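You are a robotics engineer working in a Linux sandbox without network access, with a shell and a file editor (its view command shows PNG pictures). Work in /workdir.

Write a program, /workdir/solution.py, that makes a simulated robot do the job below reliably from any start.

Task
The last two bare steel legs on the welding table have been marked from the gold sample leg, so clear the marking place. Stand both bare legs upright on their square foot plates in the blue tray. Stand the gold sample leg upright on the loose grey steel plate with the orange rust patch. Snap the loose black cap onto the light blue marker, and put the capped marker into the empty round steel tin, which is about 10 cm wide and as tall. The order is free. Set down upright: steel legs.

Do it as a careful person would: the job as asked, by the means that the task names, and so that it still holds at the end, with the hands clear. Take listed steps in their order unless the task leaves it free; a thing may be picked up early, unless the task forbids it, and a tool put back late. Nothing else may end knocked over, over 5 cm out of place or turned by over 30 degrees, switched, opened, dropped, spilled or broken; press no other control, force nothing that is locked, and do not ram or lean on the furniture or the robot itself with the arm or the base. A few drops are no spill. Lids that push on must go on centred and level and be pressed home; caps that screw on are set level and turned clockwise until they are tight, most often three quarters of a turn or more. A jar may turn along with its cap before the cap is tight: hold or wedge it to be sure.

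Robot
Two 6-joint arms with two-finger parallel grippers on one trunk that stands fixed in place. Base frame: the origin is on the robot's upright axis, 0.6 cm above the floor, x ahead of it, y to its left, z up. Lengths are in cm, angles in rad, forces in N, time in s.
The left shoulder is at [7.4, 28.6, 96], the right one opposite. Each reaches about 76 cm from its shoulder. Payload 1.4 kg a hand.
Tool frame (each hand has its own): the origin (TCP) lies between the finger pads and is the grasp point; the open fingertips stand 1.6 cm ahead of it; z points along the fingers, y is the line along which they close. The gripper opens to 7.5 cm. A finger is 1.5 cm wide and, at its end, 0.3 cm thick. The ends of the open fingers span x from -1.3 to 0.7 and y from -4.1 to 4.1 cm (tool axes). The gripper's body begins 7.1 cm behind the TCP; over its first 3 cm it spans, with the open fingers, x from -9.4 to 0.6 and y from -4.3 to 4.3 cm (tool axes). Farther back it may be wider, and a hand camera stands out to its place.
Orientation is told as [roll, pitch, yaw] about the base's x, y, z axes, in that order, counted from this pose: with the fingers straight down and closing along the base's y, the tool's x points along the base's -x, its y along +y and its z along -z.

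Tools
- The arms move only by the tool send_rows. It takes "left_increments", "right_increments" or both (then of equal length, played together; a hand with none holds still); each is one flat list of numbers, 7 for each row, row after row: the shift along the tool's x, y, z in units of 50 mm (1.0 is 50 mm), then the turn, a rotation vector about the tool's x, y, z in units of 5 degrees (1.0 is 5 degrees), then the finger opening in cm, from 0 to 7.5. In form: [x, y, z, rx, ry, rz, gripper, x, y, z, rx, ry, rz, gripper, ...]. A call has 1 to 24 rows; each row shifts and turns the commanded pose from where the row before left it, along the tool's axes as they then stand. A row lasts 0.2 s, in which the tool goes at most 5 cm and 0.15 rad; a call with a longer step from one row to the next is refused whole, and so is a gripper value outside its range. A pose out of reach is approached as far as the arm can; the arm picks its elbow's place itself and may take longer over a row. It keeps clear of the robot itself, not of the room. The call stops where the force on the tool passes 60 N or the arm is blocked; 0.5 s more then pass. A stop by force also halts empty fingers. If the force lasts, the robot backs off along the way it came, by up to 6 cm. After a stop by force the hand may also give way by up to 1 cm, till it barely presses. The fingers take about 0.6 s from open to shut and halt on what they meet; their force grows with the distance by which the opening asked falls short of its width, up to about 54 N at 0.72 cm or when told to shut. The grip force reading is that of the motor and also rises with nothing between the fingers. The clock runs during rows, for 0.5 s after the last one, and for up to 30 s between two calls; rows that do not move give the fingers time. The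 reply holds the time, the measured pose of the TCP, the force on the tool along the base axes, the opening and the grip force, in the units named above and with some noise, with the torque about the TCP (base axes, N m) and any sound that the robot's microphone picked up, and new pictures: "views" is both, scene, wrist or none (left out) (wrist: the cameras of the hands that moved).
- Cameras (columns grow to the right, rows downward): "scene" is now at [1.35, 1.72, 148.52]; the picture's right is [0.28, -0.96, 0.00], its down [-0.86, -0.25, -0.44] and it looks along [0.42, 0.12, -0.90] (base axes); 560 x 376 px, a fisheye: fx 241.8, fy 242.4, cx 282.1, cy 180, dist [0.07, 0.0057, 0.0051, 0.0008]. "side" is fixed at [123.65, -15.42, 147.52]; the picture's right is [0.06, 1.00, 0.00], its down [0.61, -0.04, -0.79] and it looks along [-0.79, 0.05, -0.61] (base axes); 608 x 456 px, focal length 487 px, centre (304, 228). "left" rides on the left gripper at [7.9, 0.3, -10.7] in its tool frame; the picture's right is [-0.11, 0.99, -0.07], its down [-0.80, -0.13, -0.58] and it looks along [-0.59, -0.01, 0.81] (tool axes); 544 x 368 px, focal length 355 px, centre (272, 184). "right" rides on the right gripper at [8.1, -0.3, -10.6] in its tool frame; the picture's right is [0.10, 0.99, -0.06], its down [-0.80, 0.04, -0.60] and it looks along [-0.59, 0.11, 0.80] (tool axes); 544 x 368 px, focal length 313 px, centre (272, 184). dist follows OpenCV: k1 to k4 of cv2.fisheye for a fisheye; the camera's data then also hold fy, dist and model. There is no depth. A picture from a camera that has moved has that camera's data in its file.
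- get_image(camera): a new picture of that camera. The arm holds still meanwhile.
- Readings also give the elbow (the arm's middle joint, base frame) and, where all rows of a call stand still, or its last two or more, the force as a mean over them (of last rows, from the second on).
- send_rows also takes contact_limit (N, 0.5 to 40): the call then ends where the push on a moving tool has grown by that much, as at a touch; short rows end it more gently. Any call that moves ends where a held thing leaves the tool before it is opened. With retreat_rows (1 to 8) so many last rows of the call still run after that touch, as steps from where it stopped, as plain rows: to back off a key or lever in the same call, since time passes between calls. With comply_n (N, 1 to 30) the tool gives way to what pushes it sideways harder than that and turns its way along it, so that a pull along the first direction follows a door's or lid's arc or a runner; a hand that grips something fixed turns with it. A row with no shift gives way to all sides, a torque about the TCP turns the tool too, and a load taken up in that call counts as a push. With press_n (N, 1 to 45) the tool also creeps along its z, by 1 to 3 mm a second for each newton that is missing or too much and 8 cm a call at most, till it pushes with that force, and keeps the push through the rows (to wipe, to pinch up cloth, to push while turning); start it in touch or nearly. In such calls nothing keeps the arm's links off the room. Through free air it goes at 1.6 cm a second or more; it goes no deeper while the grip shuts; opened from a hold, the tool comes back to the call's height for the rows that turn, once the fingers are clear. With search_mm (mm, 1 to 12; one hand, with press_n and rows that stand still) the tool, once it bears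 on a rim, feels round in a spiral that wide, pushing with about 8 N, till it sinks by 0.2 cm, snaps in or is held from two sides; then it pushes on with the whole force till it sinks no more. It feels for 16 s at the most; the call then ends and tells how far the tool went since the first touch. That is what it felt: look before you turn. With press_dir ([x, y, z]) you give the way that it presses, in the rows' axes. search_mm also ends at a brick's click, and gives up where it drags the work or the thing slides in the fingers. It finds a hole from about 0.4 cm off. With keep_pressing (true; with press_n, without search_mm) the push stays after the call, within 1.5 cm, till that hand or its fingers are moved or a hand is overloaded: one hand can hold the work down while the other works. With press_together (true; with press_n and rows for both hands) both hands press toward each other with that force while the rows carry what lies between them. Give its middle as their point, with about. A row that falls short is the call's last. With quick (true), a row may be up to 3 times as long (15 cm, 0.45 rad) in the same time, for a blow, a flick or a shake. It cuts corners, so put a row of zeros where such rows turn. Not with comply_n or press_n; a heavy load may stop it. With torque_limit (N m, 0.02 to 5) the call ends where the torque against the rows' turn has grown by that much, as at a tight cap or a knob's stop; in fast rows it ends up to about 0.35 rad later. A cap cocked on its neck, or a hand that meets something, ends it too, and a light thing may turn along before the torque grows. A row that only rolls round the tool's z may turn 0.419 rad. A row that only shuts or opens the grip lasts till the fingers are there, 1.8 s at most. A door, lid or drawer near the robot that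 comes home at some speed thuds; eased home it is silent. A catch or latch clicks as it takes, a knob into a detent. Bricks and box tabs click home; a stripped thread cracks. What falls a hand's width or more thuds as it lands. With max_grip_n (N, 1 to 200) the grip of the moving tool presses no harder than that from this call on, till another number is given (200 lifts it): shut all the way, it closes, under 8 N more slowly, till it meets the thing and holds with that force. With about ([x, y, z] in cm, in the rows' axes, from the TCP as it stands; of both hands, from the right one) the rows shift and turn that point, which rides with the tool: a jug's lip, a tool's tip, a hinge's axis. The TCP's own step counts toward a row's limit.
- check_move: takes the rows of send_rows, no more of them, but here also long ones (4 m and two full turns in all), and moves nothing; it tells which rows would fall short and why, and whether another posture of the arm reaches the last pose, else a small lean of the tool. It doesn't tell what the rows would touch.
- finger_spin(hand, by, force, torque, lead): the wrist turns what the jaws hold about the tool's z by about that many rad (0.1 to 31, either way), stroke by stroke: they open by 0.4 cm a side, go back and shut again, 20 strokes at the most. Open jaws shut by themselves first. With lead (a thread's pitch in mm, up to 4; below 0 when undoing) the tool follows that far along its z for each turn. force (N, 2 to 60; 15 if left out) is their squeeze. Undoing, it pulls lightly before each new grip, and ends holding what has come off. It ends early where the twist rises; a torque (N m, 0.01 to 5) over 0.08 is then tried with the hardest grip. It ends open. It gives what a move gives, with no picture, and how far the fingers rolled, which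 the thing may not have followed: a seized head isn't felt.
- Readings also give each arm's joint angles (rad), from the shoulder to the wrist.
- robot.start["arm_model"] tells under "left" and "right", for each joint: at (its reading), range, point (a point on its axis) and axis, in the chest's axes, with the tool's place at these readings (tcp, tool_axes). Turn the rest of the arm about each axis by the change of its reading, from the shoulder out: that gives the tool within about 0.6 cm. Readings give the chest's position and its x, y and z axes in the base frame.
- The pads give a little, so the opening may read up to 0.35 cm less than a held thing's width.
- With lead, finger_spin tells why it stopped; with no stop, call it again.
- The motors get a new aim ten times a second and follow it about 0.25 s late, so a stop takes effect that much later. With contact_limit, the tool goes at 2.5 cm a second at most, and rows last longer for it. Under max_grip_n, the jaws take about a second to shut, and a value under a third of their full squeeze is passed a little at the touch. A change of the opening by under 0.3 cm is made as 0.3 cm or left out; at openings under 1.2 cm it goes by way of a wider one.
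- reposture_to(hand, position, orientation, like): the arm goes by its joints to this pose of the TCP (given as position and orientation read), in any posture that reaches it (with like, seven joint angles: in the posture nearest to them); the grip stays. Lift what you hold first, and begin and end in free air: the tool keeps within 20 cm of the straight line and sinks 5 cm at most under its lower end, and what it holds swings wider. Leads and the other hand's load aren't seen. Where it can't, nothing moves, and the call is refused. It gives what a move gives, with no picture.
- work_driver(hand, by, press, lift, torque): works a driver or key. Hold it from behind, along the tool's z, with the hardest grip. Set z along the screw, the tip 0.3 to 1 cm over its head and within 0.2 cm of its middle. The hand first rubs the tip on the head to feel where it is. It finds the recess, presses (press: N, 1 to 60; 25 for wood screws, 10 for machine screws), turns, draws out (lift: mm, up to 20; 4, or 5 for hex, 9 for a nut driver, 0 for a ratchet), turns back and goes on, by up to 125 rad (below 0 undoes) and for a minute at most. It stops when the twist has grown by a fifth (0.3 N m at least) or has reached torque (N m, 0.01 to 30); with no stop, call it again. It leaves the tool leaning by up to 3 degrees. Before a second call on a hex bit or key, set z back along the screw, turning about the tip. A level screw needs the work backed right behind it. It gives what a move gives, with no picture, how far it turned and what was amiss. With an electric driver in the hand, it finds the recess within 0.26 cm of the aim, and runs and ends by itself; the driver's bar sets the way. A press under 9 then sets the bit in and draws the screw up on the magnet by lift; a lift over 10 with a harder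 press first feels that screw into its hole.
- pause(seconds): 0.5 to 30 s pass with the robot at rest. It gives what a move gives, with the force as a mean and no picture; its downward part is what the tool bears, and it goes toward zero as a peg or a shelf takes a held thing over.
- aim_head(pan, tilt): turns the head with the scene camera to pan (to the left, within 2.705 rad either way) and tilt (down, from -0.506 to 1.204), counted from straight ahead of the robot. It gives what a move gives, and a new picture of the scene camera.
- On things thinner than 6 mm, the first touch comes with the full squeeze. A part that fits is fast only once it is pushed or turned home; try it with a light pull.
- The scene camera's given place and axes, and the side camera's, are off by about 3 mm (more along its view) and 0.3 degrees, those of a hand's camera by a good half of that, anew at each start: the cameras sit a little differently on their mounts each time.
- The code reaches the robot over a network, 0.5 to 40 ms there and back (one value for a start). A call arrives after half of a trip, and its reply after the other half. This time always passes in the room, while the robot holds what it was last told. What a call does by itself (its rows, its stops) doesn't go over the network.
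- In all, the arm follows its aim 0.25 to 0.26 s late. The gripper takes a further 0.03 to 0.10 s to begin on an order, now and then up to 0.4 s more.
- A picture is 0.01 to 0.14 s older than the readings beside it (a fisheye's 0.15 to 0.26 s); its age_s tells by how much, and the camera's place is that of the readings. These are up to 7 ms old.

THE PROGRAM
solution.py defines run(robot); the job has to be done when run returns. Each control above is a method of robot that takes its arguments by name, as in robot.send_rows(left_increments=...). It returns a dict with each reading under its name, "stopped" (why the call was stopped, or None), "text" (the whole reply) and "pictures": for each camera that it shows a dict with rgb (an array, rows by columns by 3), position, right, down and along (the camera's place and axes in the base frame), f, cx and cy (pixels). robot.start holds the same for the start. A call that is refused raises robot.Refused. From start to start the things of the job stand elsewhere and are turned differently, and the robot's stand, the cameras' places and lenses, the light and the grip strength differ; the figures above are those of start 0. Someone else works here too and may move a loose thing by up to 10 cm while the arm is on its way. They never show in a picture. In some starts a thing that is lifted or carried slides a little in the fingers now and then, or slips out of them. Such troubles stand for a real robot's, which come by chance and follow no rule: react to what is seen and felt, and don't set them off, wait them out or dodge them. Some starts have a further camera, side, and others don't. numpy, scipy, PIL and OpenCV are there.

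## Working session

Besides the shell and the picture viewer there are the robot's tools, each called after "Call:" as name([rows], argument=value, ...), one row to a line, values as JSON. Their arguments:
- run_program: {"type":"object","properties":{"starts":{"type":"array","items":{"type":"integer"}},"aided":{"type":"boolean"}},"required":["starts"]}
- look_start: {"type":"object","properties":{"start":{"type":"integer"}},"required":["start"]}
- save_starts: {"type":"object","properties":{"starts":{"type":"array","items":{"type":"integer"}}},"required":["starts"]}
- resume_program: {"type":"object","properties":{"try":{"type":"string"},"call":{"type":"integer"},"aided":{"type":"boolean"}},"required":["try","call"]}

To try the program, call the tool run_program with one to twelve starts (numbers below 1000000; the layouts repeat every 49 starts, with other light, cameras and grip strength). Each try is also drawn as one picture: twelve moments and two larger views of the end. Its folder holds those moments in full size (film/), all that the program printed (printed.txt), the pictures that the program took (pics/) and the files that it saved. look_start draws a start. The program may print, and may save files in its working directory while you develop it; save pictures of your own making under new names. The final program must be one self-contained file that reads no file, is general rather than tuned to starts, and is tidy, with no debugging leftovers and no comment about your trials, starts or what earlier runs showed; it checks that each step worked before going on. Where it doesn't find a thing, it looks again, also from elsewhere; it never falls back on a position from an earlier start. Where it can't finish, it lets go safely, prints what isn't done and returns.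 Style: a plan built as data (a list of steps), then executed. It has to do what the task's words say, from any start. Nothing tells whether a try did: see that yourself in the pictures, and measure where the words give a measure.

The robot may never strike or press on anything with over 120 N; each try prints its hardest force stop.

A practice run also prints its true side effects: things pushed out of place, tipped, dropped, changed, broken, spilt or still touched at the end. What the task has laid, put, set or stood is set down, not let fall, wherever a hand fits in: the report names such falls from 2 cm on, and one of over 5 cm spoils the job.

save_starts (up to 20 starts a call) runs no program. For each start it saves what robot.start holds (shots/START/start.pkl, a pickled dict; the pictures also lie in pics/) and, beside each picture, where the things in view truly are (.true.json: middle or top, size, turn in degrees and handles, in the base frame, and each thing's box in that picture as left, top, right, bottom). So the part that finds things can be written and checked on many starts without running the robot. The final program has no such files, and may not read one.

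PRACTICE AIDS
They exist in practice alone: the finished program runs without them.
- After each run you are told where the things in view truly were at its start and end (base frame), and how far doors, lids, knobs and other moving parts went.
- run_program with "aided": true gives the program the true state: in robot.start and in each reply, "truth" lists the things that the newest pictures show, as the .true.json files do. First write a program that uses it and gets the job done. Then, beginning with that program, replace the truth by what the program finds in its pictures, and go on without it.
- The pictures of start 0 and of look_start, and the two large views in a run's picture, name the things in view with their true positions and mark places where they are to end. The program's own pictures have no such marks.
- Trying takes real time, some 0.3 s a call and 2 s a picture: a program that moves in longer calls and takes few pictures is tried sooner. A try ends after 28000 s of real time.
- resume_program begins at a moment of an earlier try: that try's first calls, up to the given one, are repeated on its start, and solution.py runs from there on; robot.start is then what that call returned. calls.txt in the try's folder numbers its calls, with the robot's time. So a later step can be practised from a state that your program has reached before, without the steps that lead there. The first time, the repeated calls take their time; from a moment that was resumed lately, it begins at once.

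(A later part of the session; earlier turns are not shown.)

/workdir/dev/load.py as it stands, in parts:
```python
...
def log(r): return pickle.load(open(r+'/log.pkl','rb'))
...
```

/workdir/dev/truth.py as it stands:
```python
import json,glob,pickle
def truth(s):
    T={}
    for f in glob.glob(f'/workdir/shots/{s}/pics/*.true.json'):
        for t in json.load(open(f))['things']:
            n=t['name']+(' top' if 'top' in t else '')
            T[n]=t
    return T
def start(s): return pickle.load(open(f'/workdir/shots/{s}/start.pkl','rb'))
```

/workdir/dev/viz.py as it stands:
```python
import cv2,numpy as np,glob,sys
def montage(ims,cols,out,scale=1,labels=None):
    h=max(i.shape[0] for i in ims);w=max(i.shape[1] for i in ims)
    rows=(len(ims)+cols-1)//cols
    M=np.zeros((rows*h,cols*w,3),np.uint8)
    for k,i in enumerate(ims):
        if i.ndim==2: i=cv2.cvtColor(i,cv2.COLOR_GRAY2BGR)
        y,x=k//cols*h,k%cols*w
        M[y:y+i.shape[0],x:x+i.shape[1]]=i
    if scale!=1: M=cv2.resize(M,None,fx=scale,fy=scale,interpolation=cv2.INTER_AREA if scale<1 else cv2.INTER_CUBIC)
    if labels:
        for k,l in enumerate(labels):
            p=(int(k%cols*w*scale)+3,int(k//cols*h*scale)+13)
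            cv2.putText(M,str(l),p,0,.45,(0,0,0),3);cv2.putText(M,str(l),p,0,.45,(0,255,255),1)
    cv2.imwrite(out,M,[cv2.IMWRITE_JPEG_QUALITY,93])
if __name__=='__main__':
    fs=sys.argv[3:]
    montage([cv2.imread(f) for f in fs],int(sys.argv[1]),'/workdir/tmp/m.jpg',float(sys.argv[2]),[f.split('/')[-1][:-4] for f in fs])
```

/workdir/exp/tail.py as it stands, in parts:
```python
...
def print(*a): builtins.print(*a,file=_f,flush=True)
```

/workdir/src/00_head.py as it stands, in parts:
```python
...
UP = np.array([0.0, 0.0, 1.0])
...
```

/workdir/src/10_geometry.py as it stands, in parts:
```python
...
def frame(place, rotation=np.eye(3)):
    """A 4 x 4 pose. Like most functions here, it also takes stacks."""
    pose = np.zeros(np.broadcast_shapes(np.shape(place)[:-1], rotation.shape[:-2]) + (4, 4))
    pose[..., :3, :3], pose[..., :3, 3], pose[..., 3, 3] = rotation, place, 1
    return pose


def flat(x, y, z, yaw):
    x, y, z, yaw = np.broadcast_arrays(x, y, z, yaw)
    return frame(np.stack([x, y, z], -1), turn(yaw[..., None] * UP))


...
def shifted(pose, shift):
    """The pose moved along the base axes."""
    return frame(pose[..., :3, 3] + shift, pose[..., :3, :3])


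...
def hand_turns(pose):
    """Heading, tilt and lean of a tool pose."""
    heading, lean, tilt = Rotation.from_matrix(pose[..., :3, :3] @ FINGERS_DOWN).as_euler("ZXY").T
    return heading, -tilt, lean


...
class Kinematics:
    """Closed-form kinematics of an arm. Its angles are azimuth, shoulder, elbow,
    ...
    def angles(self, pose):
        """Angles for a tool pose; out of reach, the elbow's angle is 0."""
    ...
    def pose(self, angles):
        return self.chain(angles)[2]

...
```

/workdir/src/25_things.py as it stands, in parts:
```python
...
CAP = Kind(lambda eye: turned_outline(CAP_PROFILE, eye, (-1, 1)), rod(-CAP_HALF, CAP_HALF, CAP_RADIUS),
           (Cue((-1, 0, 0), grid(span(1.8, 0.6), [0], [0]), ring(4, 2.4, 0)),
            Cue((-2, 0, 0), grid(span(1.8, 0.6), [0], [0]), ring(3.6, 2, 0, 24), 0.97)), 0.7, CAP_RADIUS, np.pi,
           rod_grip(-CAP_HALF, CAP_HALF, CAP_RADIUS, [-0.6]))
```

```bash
        return np.vstack([link_balls(self.kinematics, self.angles), carried(self.pose, hand_balls(self.gap))])

    def age(self):
        """Part of the readings' error changes with the posture."""
        self.estimate.fade(self.drift, DRIFT, 0.98 * np.exp(-norm(self.angles - self.seen_from)))
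        self.seen_from = self.angles

    def give(self, angles):
        """How far each joint yields to a newton that hangs on the lift point."""
        return self.kinematics.torques(angles + self.estimate.mean[self.offsets], self.lift_point, UP) / STIFFNESS

    def send(self, angles, lifts=None):
        angles = np.array(angles)
        lifts = self.lift if lifts is None else lifts[:, None]
        stations = [self.command, *self.kinematics.pose(angles + lifts * self.give(angles))]
        poses = np.vstack([straight(a, b, 4.4) for a, b in zip(stations, stations[1:])])
        for chunk in np.array_split(poses, (len(poses) + 23) // 24):
            steps = inv([self.command, *chunk[:-1]]) @ chunk
            rows = np.c_[steps[:, :3, 3] / 5, turn_vector(steps[:, :3, :3]) / np.radians(5),
                         np.full(len(steps), self.opening)]
            reply = self.link.call("send_rows", **{self.side + "_increments": rows.ravel().tolist()})
            self.command = chunk[-1]
            if reply["stopped"]:
                self.halt()
                raise Setback(f"the {self.side} arm was stopped: {reply['stopped']}")

    def halt(self):
        """Make the pose that the arm has got to its commanded one."""
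        reading = self.link.reading
        self.command, self.goal = read_pose(reading, self.side), self.angles
        self.lift = max(self.lift, 0) * (self.gap > 0.6)
        self.link.call("reposture_to", hand=self.side, position=reading[self.side + "_position"],
                       orientation=reading[self.side + "_orientation"])

    def follow(self, poses, lift=None):
        """Go through the poses, while the upward force put out changes evenly to lift."""
        commands, lead, previous = [], 0, self.angles
        for angles in self.angles_for(np.array(poses)):
            lead = np.clip(lead + (angles - previous) / 0.003, -1, 1)
            commands.append(angles + 0.85 * FRICTION * lead)
            previous = angles
        lift = self.lift if lift is None else lift
        lifts = np.r_[np.linspace(self.lift, lift, len(commands) + 1)[1:], [lift] * 3]
        self.goal, self.lift = previous, lift
        self.send(commands + [commands[-1]] * 2 + [self.goal], lifts)

    def move(self, pose, step=1.5, lift=None):
        self.follow(straight(self.aim, pose, step), lift)

    def settle(self, tolerance=0.1):
        """Jog the joints that friction has left short of the goal."""
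        for push in (0.8, 0.9, 1.0, 1.1):
            distance, angle = apart(self.pose, self.aim)
            if max(distance, 12 * angle) < tolerance:
                break
            jog = self.goal + push * FRICTION * np.clip((self.goal - self.angles) / 0.0015, -1, 1)
            self.send([jog, jog, self.goal])

    def weigh(self):
        """Match the force put out to the load, by how far the tool hangs below its aim."""
        for _ in range(2):
            self.settle(0.4)
            softness = self.aim[2, 3] - self.pose_at(self.goal - self.give(self.goal), self.estimate.mean)[2, 3]
            sag = self.aim[2, 3] - self.pose[2, 3]
            if abs(sag) < 0.25:
                break
            self.follow([self.aim] * 2, np.clip(self.lift + sag / softness, 2, 14))

    def fingers(self, opening):
        self.opening = opening
        self.send([self.goal] * 5)

    def touch(self, depth, step):
        """Go down in steps till something holds the tool up, and rest there; False if nothing does."""
        start, height = self.aim, self.pose[2, 3]
        for sunk in np.arange(step, depth + 2 * step, step):
            self.move(shifted(start, -sunk * UP), 0.4)
            if self.pose[2, 3] - (height - sunk) > 1.2 * step:
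                self.move(shifted(start, (self.pose[2, 3] - start[2, 3]) * UP))
                return True
        return False
E
cat > src/50_scene.py <<'E'


# ---------------------------------------------------------------- the scene

TABLE_GUESS, TABLE_DOUBT = 72.0, 1.5
REACH = 91
FINGER_CORNERS = np.array([
    (0.9, -0.2, 1.9), (-1, -0.2, 1.9), (0.9, 0.6, 1.9), (1.2, 1.3, -2), (1.4, 3.4, -4.4), (1.4, 3.4, -6.6),
    (1.4, -0.15, -6.6), (-9.4, -0.2, -5.1), (-9.4, 3, -5.1), (-9.4, -0.2, -6.6)])
PALM_CORNERS = grid((-9.4, 0.8), (-4.6, 4.6), (-6.4, -9))
BALL_CORNERS = unit(grid(*[(-1, 0, 1)] * 3))


def best_first(trials):
    return sorted(trials, key=lambda trial: -trial[0])


class Thing:
    """A thing of the job. Its pose is kept from the table top, or from the hand that holds it."""

    def __init__(self, scene, name, kind):
        self.scene, self.name, self.kind = scene, name, kind
        self.slots, self.size = scene.estimate.add(np.ones(6)), scene.estimate.add([0.015])
        self.local = self.holder = None
        self.sure = False

    @property
    def known(self):
        return self.local is not None

    @property
    def pose(self):
        return self.pose_in(self.scene.estimate.mean)

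    @property
    def place(self):
        return self.pose[:3, 3]

    @property
    def solids(self):
        pose = self.pose
        return [solid.at(pose) for solid in self.kind.solids]

    def pose_in(self, state):
        if self.holder:
            parent = self.holder.pose_at(self.holder.angles, state)
        else:
            parent = frame((TABLE_GUESS + state[..., self.scene.height]) * UP)
        return parent @ self.local @ nudge(state[..., self.slots])

    def lose(self):
        if self.holder:
            self.holder.held = None
        self.local, self.holder, self.sure = None, None, False

    def rests(self, pose, doubt, support=0.0):
        """Note that the thing rests at about this place, on a support this high."""
        self.lose()
        self.local = flat(*pose[:2, 3], support + self.kind.rest, yaw_of(pose))
        self.scene.estimate.fade(self.slots, (doubt, doubt, 0.04, 0.004, 0.004, doubt / 8), 0)

    def held_by(self, arm, local):
        self.local, self.holder, arm.held = local, arm, self
        self.scene.estimate.fade(self.slots, np.zeros(6), 0)


@dataclass
class Match:
    """How a thing fits a picture, and the estimate that would follow from it."""
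    thing: Thing
    local: np.ndarray
    mean: np.ndarray
    covariance: np.ndarray
    shown: float = 0.0
    merit: float = 0.0

    @property
    def good(self):
        return self.merit > 0.42

    def believe(self):
        estimate = self.thing.scene.estimate
        self.thing.local, estimate.mean, estimate.covariance = self.local, self.mean.copy(), self.covariance.copy()


class Scene:
    """Where the things are, as the pictures have shown them."""

    def __init__(self, link, kinds):
        self.link, self.estimate = link, Estimate()
        self.height = self.estimate.add([TABLE_DOUBT])
        self.arms = {side: Arm(link, self.estimate, side) for side in SIDES}
        self.mounts = {side: self.estimate.add([0.15] * 3 + [0.003] * 3) for side in SIDES}
        self.mounts["scene"] = self.estimate.add([0.3, 0.3, 0.5] + [0.006] * 3)
        self.things = {name: Thing(self, name, kind) for name, kind in kinds.items()}

    @property
    def table(self):
        return TABLE_GUESS + self.estimate.mean[self.height[0]]

    def resting(self, but=()):
        return [thing for thing in self.things.values() if thing.known and not thing.holder and thing not in but]

    def solids(self, but=()):
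        return TRUNK + [solid for thing in self.things.values() if thing.known and thing not in but
                        for solid in thing.solids]

    def space(self, arm, opening, floor=-np.inf, but=()):
        """The free space for an arm, among the things and the other arm."""
        other, = (other for other in self.arms.values() if other is not arm)
        balls = np.vstack([link_balls(other.kinematics, other.angles), carried(other.pose, np.array([(-1, 0, -9, 12)]))])
        solids = self.solids(but) + [Solid(frame(ball[:3]), np.full(3, ball[3]), ball[3]) for ball in balls]
        return Space(arm.kinematics, self.estimate.mean[arm.offsets], solids, floor, opening)

    def felt_table(self, arm):
        """Take in that this arm's fingertips rest on the table."""
        angles, drop = arm.angles, fingertip_drop(hand_turns(arm.pose)[1])
        arm.age()
        self.estimate.impose(
            lambda state: arm.pose_at(angles, state)[..., 2, 3:] - drop - TABLE_GUESS - state[..., self.height], 0.15)

    def camera_pose(self, view, state):
        pose = view.told_pose @ nudge(state[..., self.mounts[view.camera]])
        if view.camera in SIDES:
            arm = self.arms[view.camera]
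            angles = arm.angles
            pose = arm.pose_at(angles, state) @ inv(arm.kinematics.pose(angles)) @ pose
        return pose

    def relative(self, view, thing, state):
        """From the thing's frame, at its true size, to the camera's."""
        sizing = 1 + state[..., None, thing.size] * (1, 1, 1, 0)
        return inv(self.camera_pose(view, state)) @ thing.pose_in(state) * sizing

    def view(self, camera):
        """A new picture, with the robot's own parts left out."""
        view = View(camera, self.link.call("get_image", camera=camera)["pictures"][camera])
        to_camera = inv(view.told_pose)
        for side, arm in self.arms.items():
            arm.age()
            balls = arm.balls()
            if side == camera:
                balls = balls[:6]
                finger = FINGER_CORNERS + (0, arm.gap / 2, 0)
                for corners in (finger, finger * (1, -1, 1), PALM_CORNERS):
                    view.cover(apply(to_camera @ read_pose(self.link.reading, side), corners))
            for ball in balls:
                view.cover(apply(to_camera, ball[:3] + min(ball[3], 5) * BALL_CORNERS))
        top = apply(to_camera, grid(range(0, 80, 2), range(-60, 40, 2), [self.table]))
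        top = top[view.shows(top) & ~SHELF.at(to_camera).hides(top, np.zeros(3))]
        if len(top):
            view.table_colour = np.median(sample(view.colour, view.pixels(top)), 0)
        return view

    def edges(self, view, thing, state):
        """The thing's edges that nothing else hides, and how many its whole outline has."""
        to_thing = inv(thing.pose_in(state))
        eye = (to_thing @ self.camera_pose(view, state))[:3, 3]
        outline = thing.kind.outline(eye)
        return unhidden(outline, [solid.at(to_thing) for solid in self.solids(but=[thing])], eye), len(outline)

    def align(self, view, things, state):
        """The likely state in which these things' outlines lie best on the picture's edges."""
        parts, directions = [], []
        for thing in things:
            edges, relative = self.edges(view, thing, state)[0], self.relative(view, thing, state)
            edges = edges[(abs(view.pixels(apply(relative, edges.mean(1))) - view.centre) < view.centre + 30).all(1)]
            if len(edges):
                parts.append((thing, edges.mean(1)))
                directions.extend(view.direction(apply(relative, edges)))
        if len(directions) < 8:
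            return state

        def middles(states):
            return np.concatenate([apply(self.relative(view, thing, states), points) for thing, points in parts], -2)

        return self.estimate.explore(state, lambda states: view.pixels(middles(states)),
                                     lambda states, sharp: view.response(middles(states), directions, sharp).sum(-1))

    def match(self, view, thing, state):
        """Fit one thing to the picture, beginning near this state."""
        match = Match(thing, thing.local, self.align(view, [thing], state), self.estimate.covariance)
        edges, whole = self.edges(view, thing, match.mean)
        middles = edges.mean(1)
        for reach in (3, 2, 1.5, 1.5):
            relative = self.relative(view, thing, match.mean)
            seen = apply(relative, edges)
            shown = view.shows(seen.mean(1)).sum()
            if shown < 8:
                return match
            normals, shifts, clear = view.trace(seen, reach)
            slopes = self.estimate.slopes(
                lambda states: view.pixels(apply(self.relative(view, thing, states), middles)), match.mean)
            noise = 0.4 + 0.04 * view.focal[0] / norm(seen.mean(1), axis=1)
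            fitting = clear / (1 + (shifts / (reach * noise)) ** 4)
            weights = np.sqrt(fitting * min(1, 20 / shown)) / noise
            match.mean, match.covariance = self.estimate.weigh(
                match.mean, (dot(slopes, normals) * weights).T, shifts * weights)
        support = fitting + view.response(seen.mean(1), view.direction(seen), True)
        match.shown = shown / whole
        match.merit = support.sum() / 2 / (shown + 3) + 0.06 * view.likeness(thing.kind, relative)
        return match

    def check(self, view):
        """Bring the estimate up to date with a picture; tells how each resting thing matches it."""
        for thing in self.resting():
            self.estimate.loosen(thing.slots, (0.08, 0.08, 0, 0, 0, 0.01))
        state = self.align(view, self.resting(), self.estimate.mean)
        matches = {thing: self.match(view, thing, state) for thing in self.resting()}
        for thing in sorted(matches, key=lambda thing: -matches[thing].merit * matches[thing].shown):
            if matches[thing].shown:
                matches[thing] = self.match(view, thing, state)
            if matches[thing].good:
                matches[thing].believe()
                state = self.estimate.mean
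        return matches

    def guesses(self, view, thing, around, radius, rivals):
        """Scores and poses, best first, where the picture looks most like the thing, clear of the rivals."""
        kind, camera = thing.kind, self.camera_pose(view, self.estimate.mean)
        step = 0.4 if view.camera in SIDES else 0.7
        places = grid(around[0] + span(radius, step), around[1] + span(radius, step), [self.table + kind.rest])
        reach = np.min([norm(places - arm.kinematics.base, axis=1) for arm in self.arms.values()], 0)
        places = places[(reach < REACH) & (norm((places - around)[:, :2], axis=1) < radius)]
        places = places[view.shows(apply(inv(camera), places)) & ~SHELF.hides(places, camera[:3, 3])]
        for rival in rivals:
            places = places[norm(places - rival.place, axis=1) > rival.kind.core + kind.core]
        first = replace(kind, cues=kind.cues[:1])
        likeness = [view.likeness(first, inv(camera) @ shifted(flat(0, 0, 0, yaw), places))
                    for yaw in np.arange(0, kind.period, 0.5)]
        places = places[np.max(likeness, 0) > 0.2]
        tiles, tile_of = np.unique(places // (17 * step), axis=0, return_inverse=True)
        rough = best_first(trial for tile in range(len(tiles)) for trial in best_first(
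            view.scan(kind, camera, places[tile_of == tile], np.arange(0, kind.period, 0.3 * step), False))[:10])
        shifts, turns = step * grid(span(1.2, 0.3), span(1.2, 0.3), [0]), step * span(0.2, 0.1)
        fine = [best_first(view.scan(kind, camera, pose[:3, 3] + shifts, yaw_of(pose) + turns, True))[0]
                for _, pose in rough[:80]]
        found = []
        for score, pose in best_first((score - 0.003 * norm(pose[:3, 3] - around), pose) for score, pose in fine):
            if all(norm((pose - better)[:3, 3]) > radius / 8 for _, better in found):
                found.append((score, pose))
        return found

    def seek(self, view, thing, around, radius, match=None):
        """Look for a better place for the thing than this match gives it; tells the best match."""
        before = Match(thing, thing.local, self.estimate.mean.copy(), self.estimate.covariance.copy())
        twins = [other for other in self.resting(but=[thing]) if other.kind.outline is thing.kind.outline]
        best, sure, least = before, thing.sure, max(0.46, match.merit + 0.03 if match else 0)
        for _, pose in self.guesses(view, thing, around, radius, twins)[:4]:
            if thing.known and thing.kind.period < 4:
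                known = yaw_of(before.local if before.local is not None else pose)
                pose = flat(*pose[:3, 3], known + wrap(yaw_of(pose) - known, thing.kind.period))
            thing.rests(pose, 1.0)
            trial = self.match(view, thing, self.estimate.mean)
            if trial.merit > least and trial.shown > 0.55:
                best, sure, least = trial, False, trial.merit
        best.believe()
        thing.sure = sure
        return match if match and best is before else best

    def update(self, camera, wanted=None):
        """Take a picture and follow the things in it, also where they have been moved."""
        view = self.view(camera)
        matches = self.check(view)
        for thing, match in matches.items():
            if thing is wanted or match.shown > 0.5 and match.merit < 0.4:
                matches[thing] = self.seek(view, thing, thing.place, 14, match)
        return matches
E
python3 - <<'E'
s=open('/workdir/src/30_view.py').read()
s=s.replace('''        self.vivid = self.colour''','''        self.table_colour = np.median(self.colour[::8, ::8], (0, 1))
        self.vivid = self.colour''')
open('/workdir/src/30_view.py','w').write(s)
E
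cat > src/60_plan.py <<'E'


# ---------------------------------------------------------------- choosing grasps and places

LIFT = 3.0
CAP_ON_MARKER = flat(SEATED, 0, 0, np.pi)
FOOT_CORNERS = grid((-4.8, 4.8), (-4.8, 4.8), [0])


def backed(poses, distance=7.0):
    """The tool drawn back and up from a grasp."""
    return shifted(poses, distance * unit(UP - poses[..., :3, 2]))


@dataclass
class Goals:
    """Poses that a thing may be given, with their costs; it comes down to them from the hover height."""
    poses: np.ndarray
    costs: np.ndarray
    hover: float = LIFT
    opening: float = None

    def __post_init__(self):
        usable = np.isfinite(self.costs)
        self.poses, self.costs = self.poses[usable], self.costs[usable]


def capping_way():
    """The cap's poses in the frame of the lying marker: over and at the start, slid
    onto the nose, and swung up until the marker stands on its butt."""
    start, slid = (flat(x, 0, CAP_RADIUS - MARKER_RADIUS, np.pi) for x in (MARKER_HALF + CAP_HALF + 1.2, SEATED - 0.8))
    heel = np.array([-MARKER_HALF - 1.3, 0, -MARKER_RADIUS])
    swing = [frame(heel - (0.6 * np.sin(angle), 0, 0), turn((0, -angle, 0))) @ frame(-heel) @ slid
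             for angle in np.linspace(0, np.pi / 2, 21)]
    return np.array([shifted(start, 4 * UP), start, *swing])


CAPPING_WAY = capping_way()


def foot_gaps(first, second):
    """The gap between the feet of two legs, for each pair of their poses."""
    def one_way(a, b):
        corners = apply(inv(a)[:, None] @ b, FOOT_CORNERS)[..., :2]
        return np.maximum(corners.min(-2), -corners.max(-2)).max(-1) - 4.8
    return np.maximum(one_way(first, second), one_way(second, first).T)


class Planner:
    """Weighs the ways to take and to leave things. Cost tables run over arm, grasp and pose."""

    def __init__(self, scene):
        self.scene, self.arms = scene, list(scene.arms.values())
        self.ground = np.zeros((0, 2), np.float32)

    def note_ground(self):
        """Between the places where things have been seen to stand, there is table."""
        self.ground = np.float32([*self.ground, *(thing.place[:2] for thing in self.scene.resting() if thing.sure)])

    def on_table(self, thing, step=4.0):
        hull = cv2.convexHull(self.ground)
        places = grid(*(np.arange(low, high, step) for low, high in zip(self.ground.min(0), self.ground.max(0))))
        places = places[[cv2.pointPolygonTest(hull, tuple(map(float, place)), True) > -1.5 for place in places]]
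        poses = flat(*places.T[..., None], self.scene.table + thing.kind.rest, np.arange(0, 6.2, 0.3)).reshape(-1, 4, 4)
        room = clearance(carried(poses, thing.kind.grip.balls), self.scene.solids(but=[thing]))
        return Goals(poses, pinch(room, 1.5, 4.5) + 0.03 * norm(poses[:, :3, 3] - thing.place, axis=1))

    def on_support(self, leg, support, poses, costs, hover):
        poses = support.pose @ poses
        room = clearance(carried(poses, leg.kind.grip.balls), self.scene.solids(but=[leg, support]))
        return Goals(poses, costs + pinch(room, 0.6, 3), hover, 5.0)

    def on_plate(self, leg, plate):
        x, y, yaw = grid(span(3, 1.5), span(1.2, 1.2), np.arange(24) * np.pi / 12).T
        poses = flat(x, y, PLATE_TOP, yaw)
        overhang = (abs(apply(poses, FOOT_CORNERS)[..., :2]) - (7.5, 5.5)).max((1, 2))
        return self.on_support(leg, plate, poses, 5 * (overhang + 0.7) + 0.5 * abs(x), LIFT)

    def in_tray(self, leg, tray):
        x, y, yaw = grid((-7.5, -6, -3, 0, 3, 6, 7.5), (-5.4, -3, 0, 3, 5.4), np.arange(24) * np.pi / 12).T
        poses = flat(x, y, TRAY_FLOOR, yaw)
        margin = ((13.5, 10.5) - abs(apply(poses, FOOT_CORNERS)[..., :2])).min((1, 2))
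        return self.on_support(leg, tray, poses, 1.5 * pinch(margin, 0.2, 2.4), 6.0)

    def sharing_tray(self, leg, tray, next_leg):
        """Places in the tray, each dearer by the best place that it leaves for the next leg."""
        goals, later = self.in_tray(leg, tray), self.in_tray(next_leg, tray)
        leaving = self.leaving(next_leg, later)
        taking = self.taking(next_leg)
        costs = (leaving + np.minimum(taking, next_leg.kind.grip.costs + 4)[..., None]).min((0, 1))
        left = (costs + pinch(foot_gaps(goals.poses, later.poses), 0.9, 3)).min(1)
        return replace(goals, costs=goals.costs + np.minimum(left, 30) - min(left.min(), 30))

    def in_tin(self, tin):
        """The capped marker standing aslant on the tin's floor, on either end."""
        yaw, slope, flipped = grid(np.arange(0, 6.2, 0.26), (1.05, 1.2, 1.35), (0, 1)).T
        from_end = flat(np.where(flipped, CAPPED_END, MARKER_HALF), 0, 0, np.pi * flipped)
        foot = frame((-2.2, 0, TIN_FLOOR + 0.8), turn(np.outer(-slope, (0, 1, 0))))
        return Goals(tin.pose @ flat(0, 0, 0, yaw) @ foot @ from_end, 4 * (slope - 1.05), TIN_HEIGHT + 1, 3.0)

    def strain(self, arm, thing, grasps, goals):
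        """The cost, by grasp and goal, of having the hand there and of coming and going."""
        tools = (goals.poses @ grasps[:, None]).reshape(-1, 4, 4)
        ways = np.stack([tools, backed(tools), shifted(tools, goals.hover * UP)], 1)
        space = self.scene.space(arm, goals.opening or thing.kind.grip.opening, but=[thing])
        return space.strain(ways).reshape(len(grasps), -1) + goals.costs

    def leaving(self, thing, goals, grasps=None):
        grasps = thing.kind.grip.grasps if grasps is None else grasps
        return np.array([self.strain(arm, thing, grasps, goals) for arm in self.arms])

    def taking(self, thing):
        return self.leaving(thing, Goals(thing.pose[None], np.zeros(1)))[..., 0] + thing.kind.grip.costs

    def capping(self, cap, marker, lanes, usable):
        """The cost of capping the marker where it lies at each of these poses, for the usable grasps."""
        stations = np.array([*CAPPING_WAY[[0, 1, 2, 7, 12, 17, 22]], shifted(CAPPING_WAY[-1], 5 * UP)])
        costs = np.full(usable.shape + (len(lanes),), np.inf)
        for arm, grasp in np.argwhere(usable):
            space = self.scene.space(self.arms[arm], 2 * CAP_RADIUS, but=[cap, marker])
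            ways = lanes[:, None] @ stations @ cap.kind.grip.grasps[grasp]
            costs[arm, grasp] = space.strain(ways) + 0.05 * norm(ways[:, -1, :2, 3] - space.kinematics.base[:2], axis=1)
        pushed = carried(lanes @ frame((-2.5, 0, 0)), marker.kind.grip.balls)
        return costs + pinch(clearance(pushed, self.scene.solids(but=[cap, marker])), 0.5, 2.5)

    def choose(self, thing, finish):
        """Arm and grasp for taking the thing, given what it costs to finish with each. Where it is
        better set down and taken anew on the way, the places for that come third."""
        taking = self.taking(thing)
        costs, stop = taking + finish, None
        least = taking.min() + (finish + thing.kind.grip.costs).min() + 2.5
        if costs.min() > least:
            spots = self.on_table(thing, 6.0)
            between = self.leaving(thing, replace(spots, costs=0 * spots.costs))
            onward = (between + (finish + thing.kind.grip.costs)[..., None]).min((0, 1)) + spots.costs + 2.5
            relayed = taking + (between + onward).min(-1, initial=np.inf)
            if relayed.min() < costs.min():
                costs, stop = relayed, replace(spots, costs=onward)
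        arm, grasp = cheapest(costs, f"way to handle the {thing.name}")
        return self.arms[arm], thing.kind.grip.grasps[grasp], stop


def cheapest(costs, what):
    if not np.isfinite(costs).any():
        raise Setback(f"there is no {what}")
    return np.unravel_index(costs.argmin(), costs.shape)
E
cat > dev/t_plan.py <<'E'
exec(open('/workdir/dev/load.py').read())
from multiprocessing import Pool
def one(s):
    T={t['name']:tpose(t) for t in truth(s).values() if t['name'] in NAMES}
    for r in runs('0*'):
        if int(r.split('start')[-1].split('_')[0])%49==s and os.path.exists(r+'/log.pkl') and len(T)<8:
            for n,k,x in log(r):
                for t in x.get('truth') or []:
                    if t['name'] in NAMES: T.setdefault(t['name'],tpose(t))
    if len(T)<8: return '%d missing %s'%(s,set(NAMES)-set(T))
    sc=Scene(Fake(start(s)),NAMES);sc.estimate.mean[0]=T['quench tin'][2,3]-72;t0=time.time()
    for sd,a in sc.arms.items():
        az=1.6 if sd=='left' else -1.6;P=hand_pose(a.kinematics.base+(27*np.cos(az),27*np.sin(az),5),az,.25)
        sc.link.reading[sd+'_position']=P[:3,3];sc.link.reading[sd+'_orientation']=Rotation.from_matrix(P[:3,:3]@FINGERS_DOWN).as_euler('xyz')
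    for n,t in sc.things.items(): t.rests(T[n],.1);t.sure=True
    pl=Planner(sc);pl.note_ground();o='%2d'%s
    tray,tin,gold,plate,fresh,marked,marker,cap=sc.things.values()
    def move(t,G,fin=None):
        o=''
        for i in range(3):
            f=pl.leaving(t,G).min(-1,initial=np.inf);tk=pl.taking(t)
            a,g,stop=pl.choose(t,f);GG=stop or G
            c=pl.strain(a,t,g[None],GG)[0];i=c.argmin();gi=abs(t.kind.grip.grasps-g).sum((1,2)).argmin()
            t.rests(GG.poses[i],.1);o+=' %s t%.1f %.1f>%.1f'%(a.side[0],hand_turns(g)[1],tk[pl.arms.index(a),gi],c[i])
            if not stop: return o
        return o+' LOOP'
    def lane():
        fin=pl.leaving(cap,pl.in_tin(tin),CAP_ON_MARKER@CAP.grip.grasps).min(-1);tk=pl.taking(cap);rest=tk+np.minimum(fin,7)
        G=pl.on_table(marker,3.);G=Goals(G.poses,np.where(norm(G.poses[:,:3,3]-marker.place,axis=1)<25,G.costs,np.inf))
        c=(pl.capping(cap,marker,G.poses,np.isfinite(rest))+rest[...,None]).min((0,1))
        o=move(marker,replace(G,costs=G.costs+c));c=pl.capping(cap,marker,marker.pose[None],np.isfinite(rest))[...,0];a,g=cheapest(c+rest,'x')
        return o+' cap %s h%.0f t%.1f %.1f %.1f %.1f at %s y%.1f'%('lr'[a],*hand_turns(CAP.grip.grasps[g])[:2],tk[a,g],c[a,g],fin[a,g],marker.place[:2].round(),yaw_of(marker.pose))
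    for f in (lambda:move(fresh,pl.sharing_tray(fresh,tray,marked)),lambda:move(marked,pl.in_tray(marked,tray)),lane,lambda:(marker.lose(),cap.lose(),move(gold,pl.on_plate(gold,plate)))[2]):
        try: o+=' |'+f()
        except Setback as e: o+=' | FAIL '+str(e)[12:]
    return o+' %ds'%(time.time()-t0)
for o in Pool(2).imap(one,[int(a) for a in sys.argv[1:]] or range(49)): print(o,flush=True)
E
export OPENBLAS_NUM_THREADS=1; time python3 dev/t_plan.py 0 7 11 20
```

```text
multiprocessing.pool.RemoteTraceback: 
"""
Traceback (most recent call last):
  File "/workdir/dev/t_plan.py", line 34, in one
    try: o+=' |'+f()
                 ~^^
  File "/workdir/dev/t_plan.py", line 29, in lane
    G=pl.on_table(marker,3.);G=Goals(G.poses,np.where(norm(G.poses[:,:3,3]-marker.place,axis=1)<25,G.costs,np.inf))
  File "/workdir/src/60_plan.py", line 64, in on_table
    poses = flat(*places.T[..., None], self.scene.table + thing.kind.rest, np.arange(0, 6.2, 0.3)).reshape(-1, 4, 4)
            ~~~~^^^^^^^^^^^^^^^^^^^^^^^^^^^^^^^^^^^^^^^^^^^^^^^^^^^^^^^^^^^^^^^^^^^^^^^^^^^^^^^^^^
  File "/workdir/src/10_geometry.py", line 23, in flat
    return frame(np.stack([x, y, z], -1), turn(yaw[..., None] * UP))
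                                          ~~~~^^^^^^^^^^^^^^^^^^^^^
  File "/workdir/src/10_geometry.py", line 7, in turn
    return Rotation.from_rotvec(np.array(vector, float)).as_matrix()
           ~~~~~~~~~~~~~~~~~~~~^^^^^^^^^^^^^^^^^^^^^^^^^
  File "scipy/spatial/transform/_rotation.pyx", line 1280, in scipy.spatial.transform._rotation.Rotation.from_rotvec
ValueError: Expected `rot_vec` to have shape (3,) or (N, 3), got (211, 21, 3)
"""

The above exception was the direct cause of the following exception:

Traceback (most recent call last):
  File "/workdir/dev/t_plan.py", line 37, in <module>
    for o in Pool(2).imap(one,[int(a) for a in sys.argv[1:]] or range(49)): print(o,flush=True)
             ~~~~~~~~~~~~^^^^^^^^^^^^^^^^^^^^^^^^^^^^^^^^^^^^^^^^^^^^^^^^^
ValueError: Expected `rot_vec` to have shape (3,) or (N, 3), got (211, 21, 3)

real	0m2.474s
user	0m4.273s
sys	0m0.344s
```

```bash
cd /workdir && python3 - <<'E'
s=open('src/10_geometry.py').read()
s=s.replace('''    return Rotation.from_rotvec(np.array(vector, float)).as_matrix()
''','''    vector = np.array(vector, float)
    return Rotation.from_rotvec(vector.reshape(-1, 3)).as_matrix().reshape(vector.shape + (3,))
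''')
open('src/10_geometry.py','w').write(s)
E
export OPENBLAS_NUM_THREADS=1; time python3 dev/t_plan.py 0 7 11 20 2>&1 | tail -20
```

```text
 0 | r t0.9 0.4>0.2 | l t0.6 0.2>0.3 | FAIL way to handle the marker | r t0.9 1.0>1.4 3s
 7 | r t1.3 0.7>0.3 | l t1.0 0.6>0.3 | FAIL way to handle the marker | r t1.0 0.5>0.1 2s
11 | r t0.3 0.0>0.2 | r t1.0 0.5>0.3 | r t-0.2 0.9>5.1 cap r h3 t-0.2 1.4 2.5 0.7 at [ 41. -32.] y0.6 | r t0.6 0.2>0.1 2s
20 | r t0.8 0.3>0.2 | l t0.6 0.2>0.0 | l t0.6 0.1>12.7 r t0.7 0.2>9.9 cap l h3 t-0.2 3.4 4.0 0.7 at [35. 11.] y-1.2 | r t1.5 12.7>3.2 4s
real	0m8.125s
user	0m12.259s
sys	0m0.715s
```

```bash
cd /workdir && cat > tmp/a.py <<'E'
exec(open('/workdir/dev/load.py').read())
K=Kinematics(start(0),'right');print(K.limits.T,K.offset,K.upper,K.fore,K.neck,K.wrist)
st=np.array([*CAPPING_WAY[[0, 1, 2, 7, 12, 17, 22]], shifted(CAPPING_WAY[-1], 5 * UP)])
H=np.arange(0,3.2,.2)
for gi in (2,4,6,7,9):
    g=CAP.grip.grasps[gi];print('grasp',np.array(hand_turns(g)),' '.join('%4.1f'%h for h in H))
    for r in range(20,70,6):
        # butt at radius r; cap heading h
        L=flat(6+r,-30,72.65,H+np.pi)@frame((8,0,0))
        A=K.angles(L[:,None]@st@g);m=np.minimum(A-K.limits[:,0],K.limits[:,1]-A).min(1)
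        print('%24d'%r,' '.join('%3d%s'%(100*x.min(),'asepwr'[x.argmin()]) if x.min()>0 else '   '+'asepwr'[x.argmin()] for x in m))
E
python3 tmp/a.py
```

```text
[[-2.58 -1.54  0.15 -1.3  -1.54 -2.06]
 [ 3.02  2.06  2.81  1.78  1.54  2.06]] 2.0032224040280715 26.40468708392509 25.22314215160355 7.403758920472451 [ -4.4    0.   -16.63]
grasp [-0.   0.1  0. ]  0.0  0.2  0.4  0.6  0.8  1.0  1.2  1.4  1.6  1.8  2.0  2.2  2.4  2.6  2.8  3.0
                      20    p    p    p    p    p    p    p    p    r    r    r    r    r    r    p    s
                      26    p    p    p    p    p    p    p    p    p    r    r    r    r    p    p    s
                      32    p    p    p    p    p    p    p    p    p    p    r    r    r    r    p    p
                      38    p    p    p    p    p    p    p    p    p    p    r    r    r    r    r    r
                      44    p    p    p    p    p    p    p    p    p    p    r    r    r    r    r    r
                      50    p    p    p    p    p    p    p    p    p    p    r    r    r    r    r    r
                      56    p    p    p    p    p    p    p    p    p    p    r    r    r    r    r    r
                      62    p    p    p    p    p    p    p    p    p    p    r    r    r    r    r    r
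                      68    p    p    p    p    p    p    p    p    p    p    r    r    r    r    r    r
grasp [-0.   0.4  0. ]  0.0  0.2  0.4  0.6  0.8  1.0  1.2  1.4  1.6  1.8  2.0  2.2  2.4  2.6  2.8  3.0
                      20    r    p    p    p    p    p    r    r    r    r    r    r    r    r    r    s
                      26    p    p    p    p    p    p    p    r    r    r    r    r    r    r    r    s
                      32    p    p    p    p    p    p    p    p    r    r    r    r    r    r    r    r
                      38    p    p    p    p    p    p    p    p    p    r    r    r    r    r    r    r
                      44    p    p    p    p    p    p    p    p    p    r    r    r    r    r    r    r
                      50    p    p    p    p    p    p    p    p    p    e    r    r    r    r    r    r
                      56    p    p    p    p    p    p    p    p    p    e    r    r    r    r    r    r
                      62    p    p    p    p    p    p    p    p    p    e    r    r    r    r    r    r
                      68    p    p    p    p    p    p    p    p    p    e    r    r    r    r    r    r
grasp [-0.   0.7  0. ]  0.0  0.2  0.4  0.6  0.8  1.0  1.2  1.4  1.6  1.8  2.0  2.2  2.4  2.6  2.8  3.0
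                      20    r    r    r    r    r    r    r    r    r    r    r    r    r    r    r    r
                      26    s    p    p    p    p    r    r    r    r    r    r    r    r    r    r    r
                      32    s    p    p    p    p    p    p    r    r    r    r    r    r    r    r    r
                      38    p    p    p    p    p    p    p    r    r    r    r    r    r    r    r    r
                      44    p    p    p    p    p    p    p    p    p    p    r    r    r    r    r    r
                      50    p    p    p    p    p    p    p    p    p    p    r    r    r    r    r    r
                      56    p    p    p    p    p    p    p    p    p    p    r    r    r    r    r    r
                      62    p    p    p    p    p    p    p    p    p    p    r    r    r    r    r    r
                      68    p    p    p    p    p    p    p    p    p    p    r    r    r    r    r    r
grasp [ 3.14 -0.2   0.  ]  0.0  0.2  0.4  0.6  0.8  1.0  1.2  1.4  1.6  1.8  2.0  2.2  2.4  2.6  2.8  3.0
                      20    r    r    r    r    r    r    r    r    r    r    r    r    r   4e    e    s
                      26    r    r    r    r    r    r    r    r    r    r    r   4r  16e    e    p    s
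                      32    p    p    p    p    p    r    r    r    r    r    r   4e    e    e    p    p
                      38    p    p    p    p    p    p    p    p    r    r    e    e    e    e    e    e
                      44    p    p    p    p    p    p    p    p    p    r    e    e    e    e    e    e
                      50    p    p    p    p    p    p    p    p    p    p    e    e    e    e    e    e
                      56    p    p    p    p    p    p    p    p    p    p    e    e    e    e    e    e
                      62    p    p    p    p    p    p    p    p    p    p    e    e    e    e    e    e
                      68    p    p    p    p    p    p    p    p    p    e    e    e    e    e    e    e
grasp [3.14 0.1  0.  ]  0.0  0.2  0.4  0.6  0.8  1.0  1.2  1.4  1.6  1.8  2.0  2.2  2.4  2.6  2.8  3.0
                      20    r    r    r    r    r    r    r    r    r    r    r    r    r    r    p    s
                      26    p    p    p    r    r    r    r    r    r    r    r    p    p    p    p    s
                      32    p    p    p    p    p    p    p    r    r    r    p    p    p    p    p    p
                      38    p    p    p    p    p    p    p    p    p    p    p    p    p    p    p    p
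                      44    p    p    p    p    p    p    p    p    p    p    p    p    p    p    p    p
                      50    p    p    p    p    p    p    p    p    p    p    p    p    p    p    p    p
                      56    p    p    p    p    p    p    p    p    p    p    p    e    e    e    e    e
                      62    p    p    p    p    p    p    p    p    p    p    e    e    e    e    e    e
                      68    p    p    p    p    p    p    p    p    p    p    e    e    e    e    e    e
```

```bash
cd /workdir && python3 tmp/a.py | head -0; python3 - <<'E'
exec(open('/workdir/dev/load.py').read())
K=Kinematics(start(0),'right')
st=np.array([*CAPPING_WAY[[0, 1, 2, 7, 12, 17, 22]], shifted(CAPPING_WAY[-1], 5 * UP)])
for h in (1.4,):
  P=flat(38,-30,72.65,h+np.pi)@frame((8,0,0))@st@CAP.grip.grasps[6]
  print(np.c_[P[:,:3,3],P[:,:3,2],K.angles(P)])
L=log('/workdir/runs/009_start7')
for n,k,x in L[-60::4]:
    if 'goal' in k: print(k['goal']['right'],K.pose(k['goal']['right'])[:3,3],np.array(hand_turns(K.pose(k['goal']['right']))))
E
```

```text
[[ 34.74 -48.89  77.67   0.11   0.63  -0.76  -0.76   0.78   1.41   1.38   0.57  -2.29]
 [ 34.74 -48.89  73.67   0.11   0.63  -0.76  -0.76   0.88   1.43   1.27   0.57  -2.29]
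 [ 35.61 -43.87  73.67   0.11   0.63  -0.76  -0.64   0.79   1.6    1.11   0.61  -2.16]
 [ 35.93 -41.99  78.77   0.05   0.3   -0.95  -0.41   0.46   1.81   0.94   0.3   -1.82]
 [ 36.56 -38.34  82.85  -0.01  -0.08  -1.    -0.08   0.35   1.83   0.97  -0.09  -1.48]
 [ 37.4  -33.49  85.27  -0.08  -0.45  -0.89   0.23   0.5    1.65   1.19  -0.44  -1.12]
 [ 38.32 -28.16  85.67  -0.13  -0.75  -0.64   0.46   0.87   1.29   1.59  -0.67  -0.73]
 [ 38.32 -28.16  90.67  -0.13  -0.75  -0.64   0.46   0.77   1.24   1.73  -0.67  -0.73]]
[ 0.26  0.85  1.35  1.14  0.57 -1.92] [ 42.37 -14.73  75.06] [2.12 0.6  0.01]
[ 0.27  0.85  1.36  1.12  0.58 -1.9 ] [ 41.99 -14.14  75.06] [2.12 0.6  0.01]
[ 0.29  0.84  1.38  1.1   0.58 -1.88] [ 41.61 -13.55  75.06] [2.12 0.6  0.01]
[ 0.32  0.82  1.41  1.07  0.59 -1.84] [ 40.84 -12.38  75.06] [2.12 0.6  0.01]
[ 0.45  0.67  1.5   1.01  0.34 -1.67] [ 40.38 -11.66  78.1 ] [ 2.12  0.34 -0.  ]
[ 0.61  0.6   1.5   1.03  0.08 -1.51] [ 39.5  -10.32  80.79] [ 2.12  0.08 -0.01]
[ 0.93  0.73  1.28  1.28 -0.42 -1.16] [36.83 -6.21 84.42] [ 2.13 -0.44 -0.02]
[ 1.06  0.93  1.05  1.53 -0.62 -0.95] [35.24 -3.75 85.15] [ 2.13 -0.7  -0.03]
[ 1.15  1.23  0.66  1.91 -0.77 -0.7 ] [33.61 -1.24 85.08] [ 2.14 -0.97 -0.03]
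[ 1.15  1.26  0.66  1.88 -0.77 -0.7 ] [33.61 -1.24 83.78] [ 2.14 -0.97 -0.03]
[ 1.15  1.26  0.66  1.87 -0.77 -0.7 ] [33.61 -1.24 83.52] [ 2.14 -0.97 -0.03]
[ 1.15  1.27  0.66  1.87 -0.77 -0.7 ] [33.61 -1.24 83.34] [ 2.14 -0.97 -0.03]
[ 1.15  1.28  0.66  1.86 -0.77 -0.7 ] [33.61 -1.24 82.98] [ 2.14 -0.97 -0.03]
[ 1.15  1.28  0.66  1.86 -0.77 -0.7 ] [33.61 -1.24 82.83] [ 2.14 -0.97 -0.03]
[ 1.15  1.28  0.66  1.86 -0.77 -0.7 ] [33.61 -1.24 82.7 ] [ 2.14 -0.97 -0.03]
```

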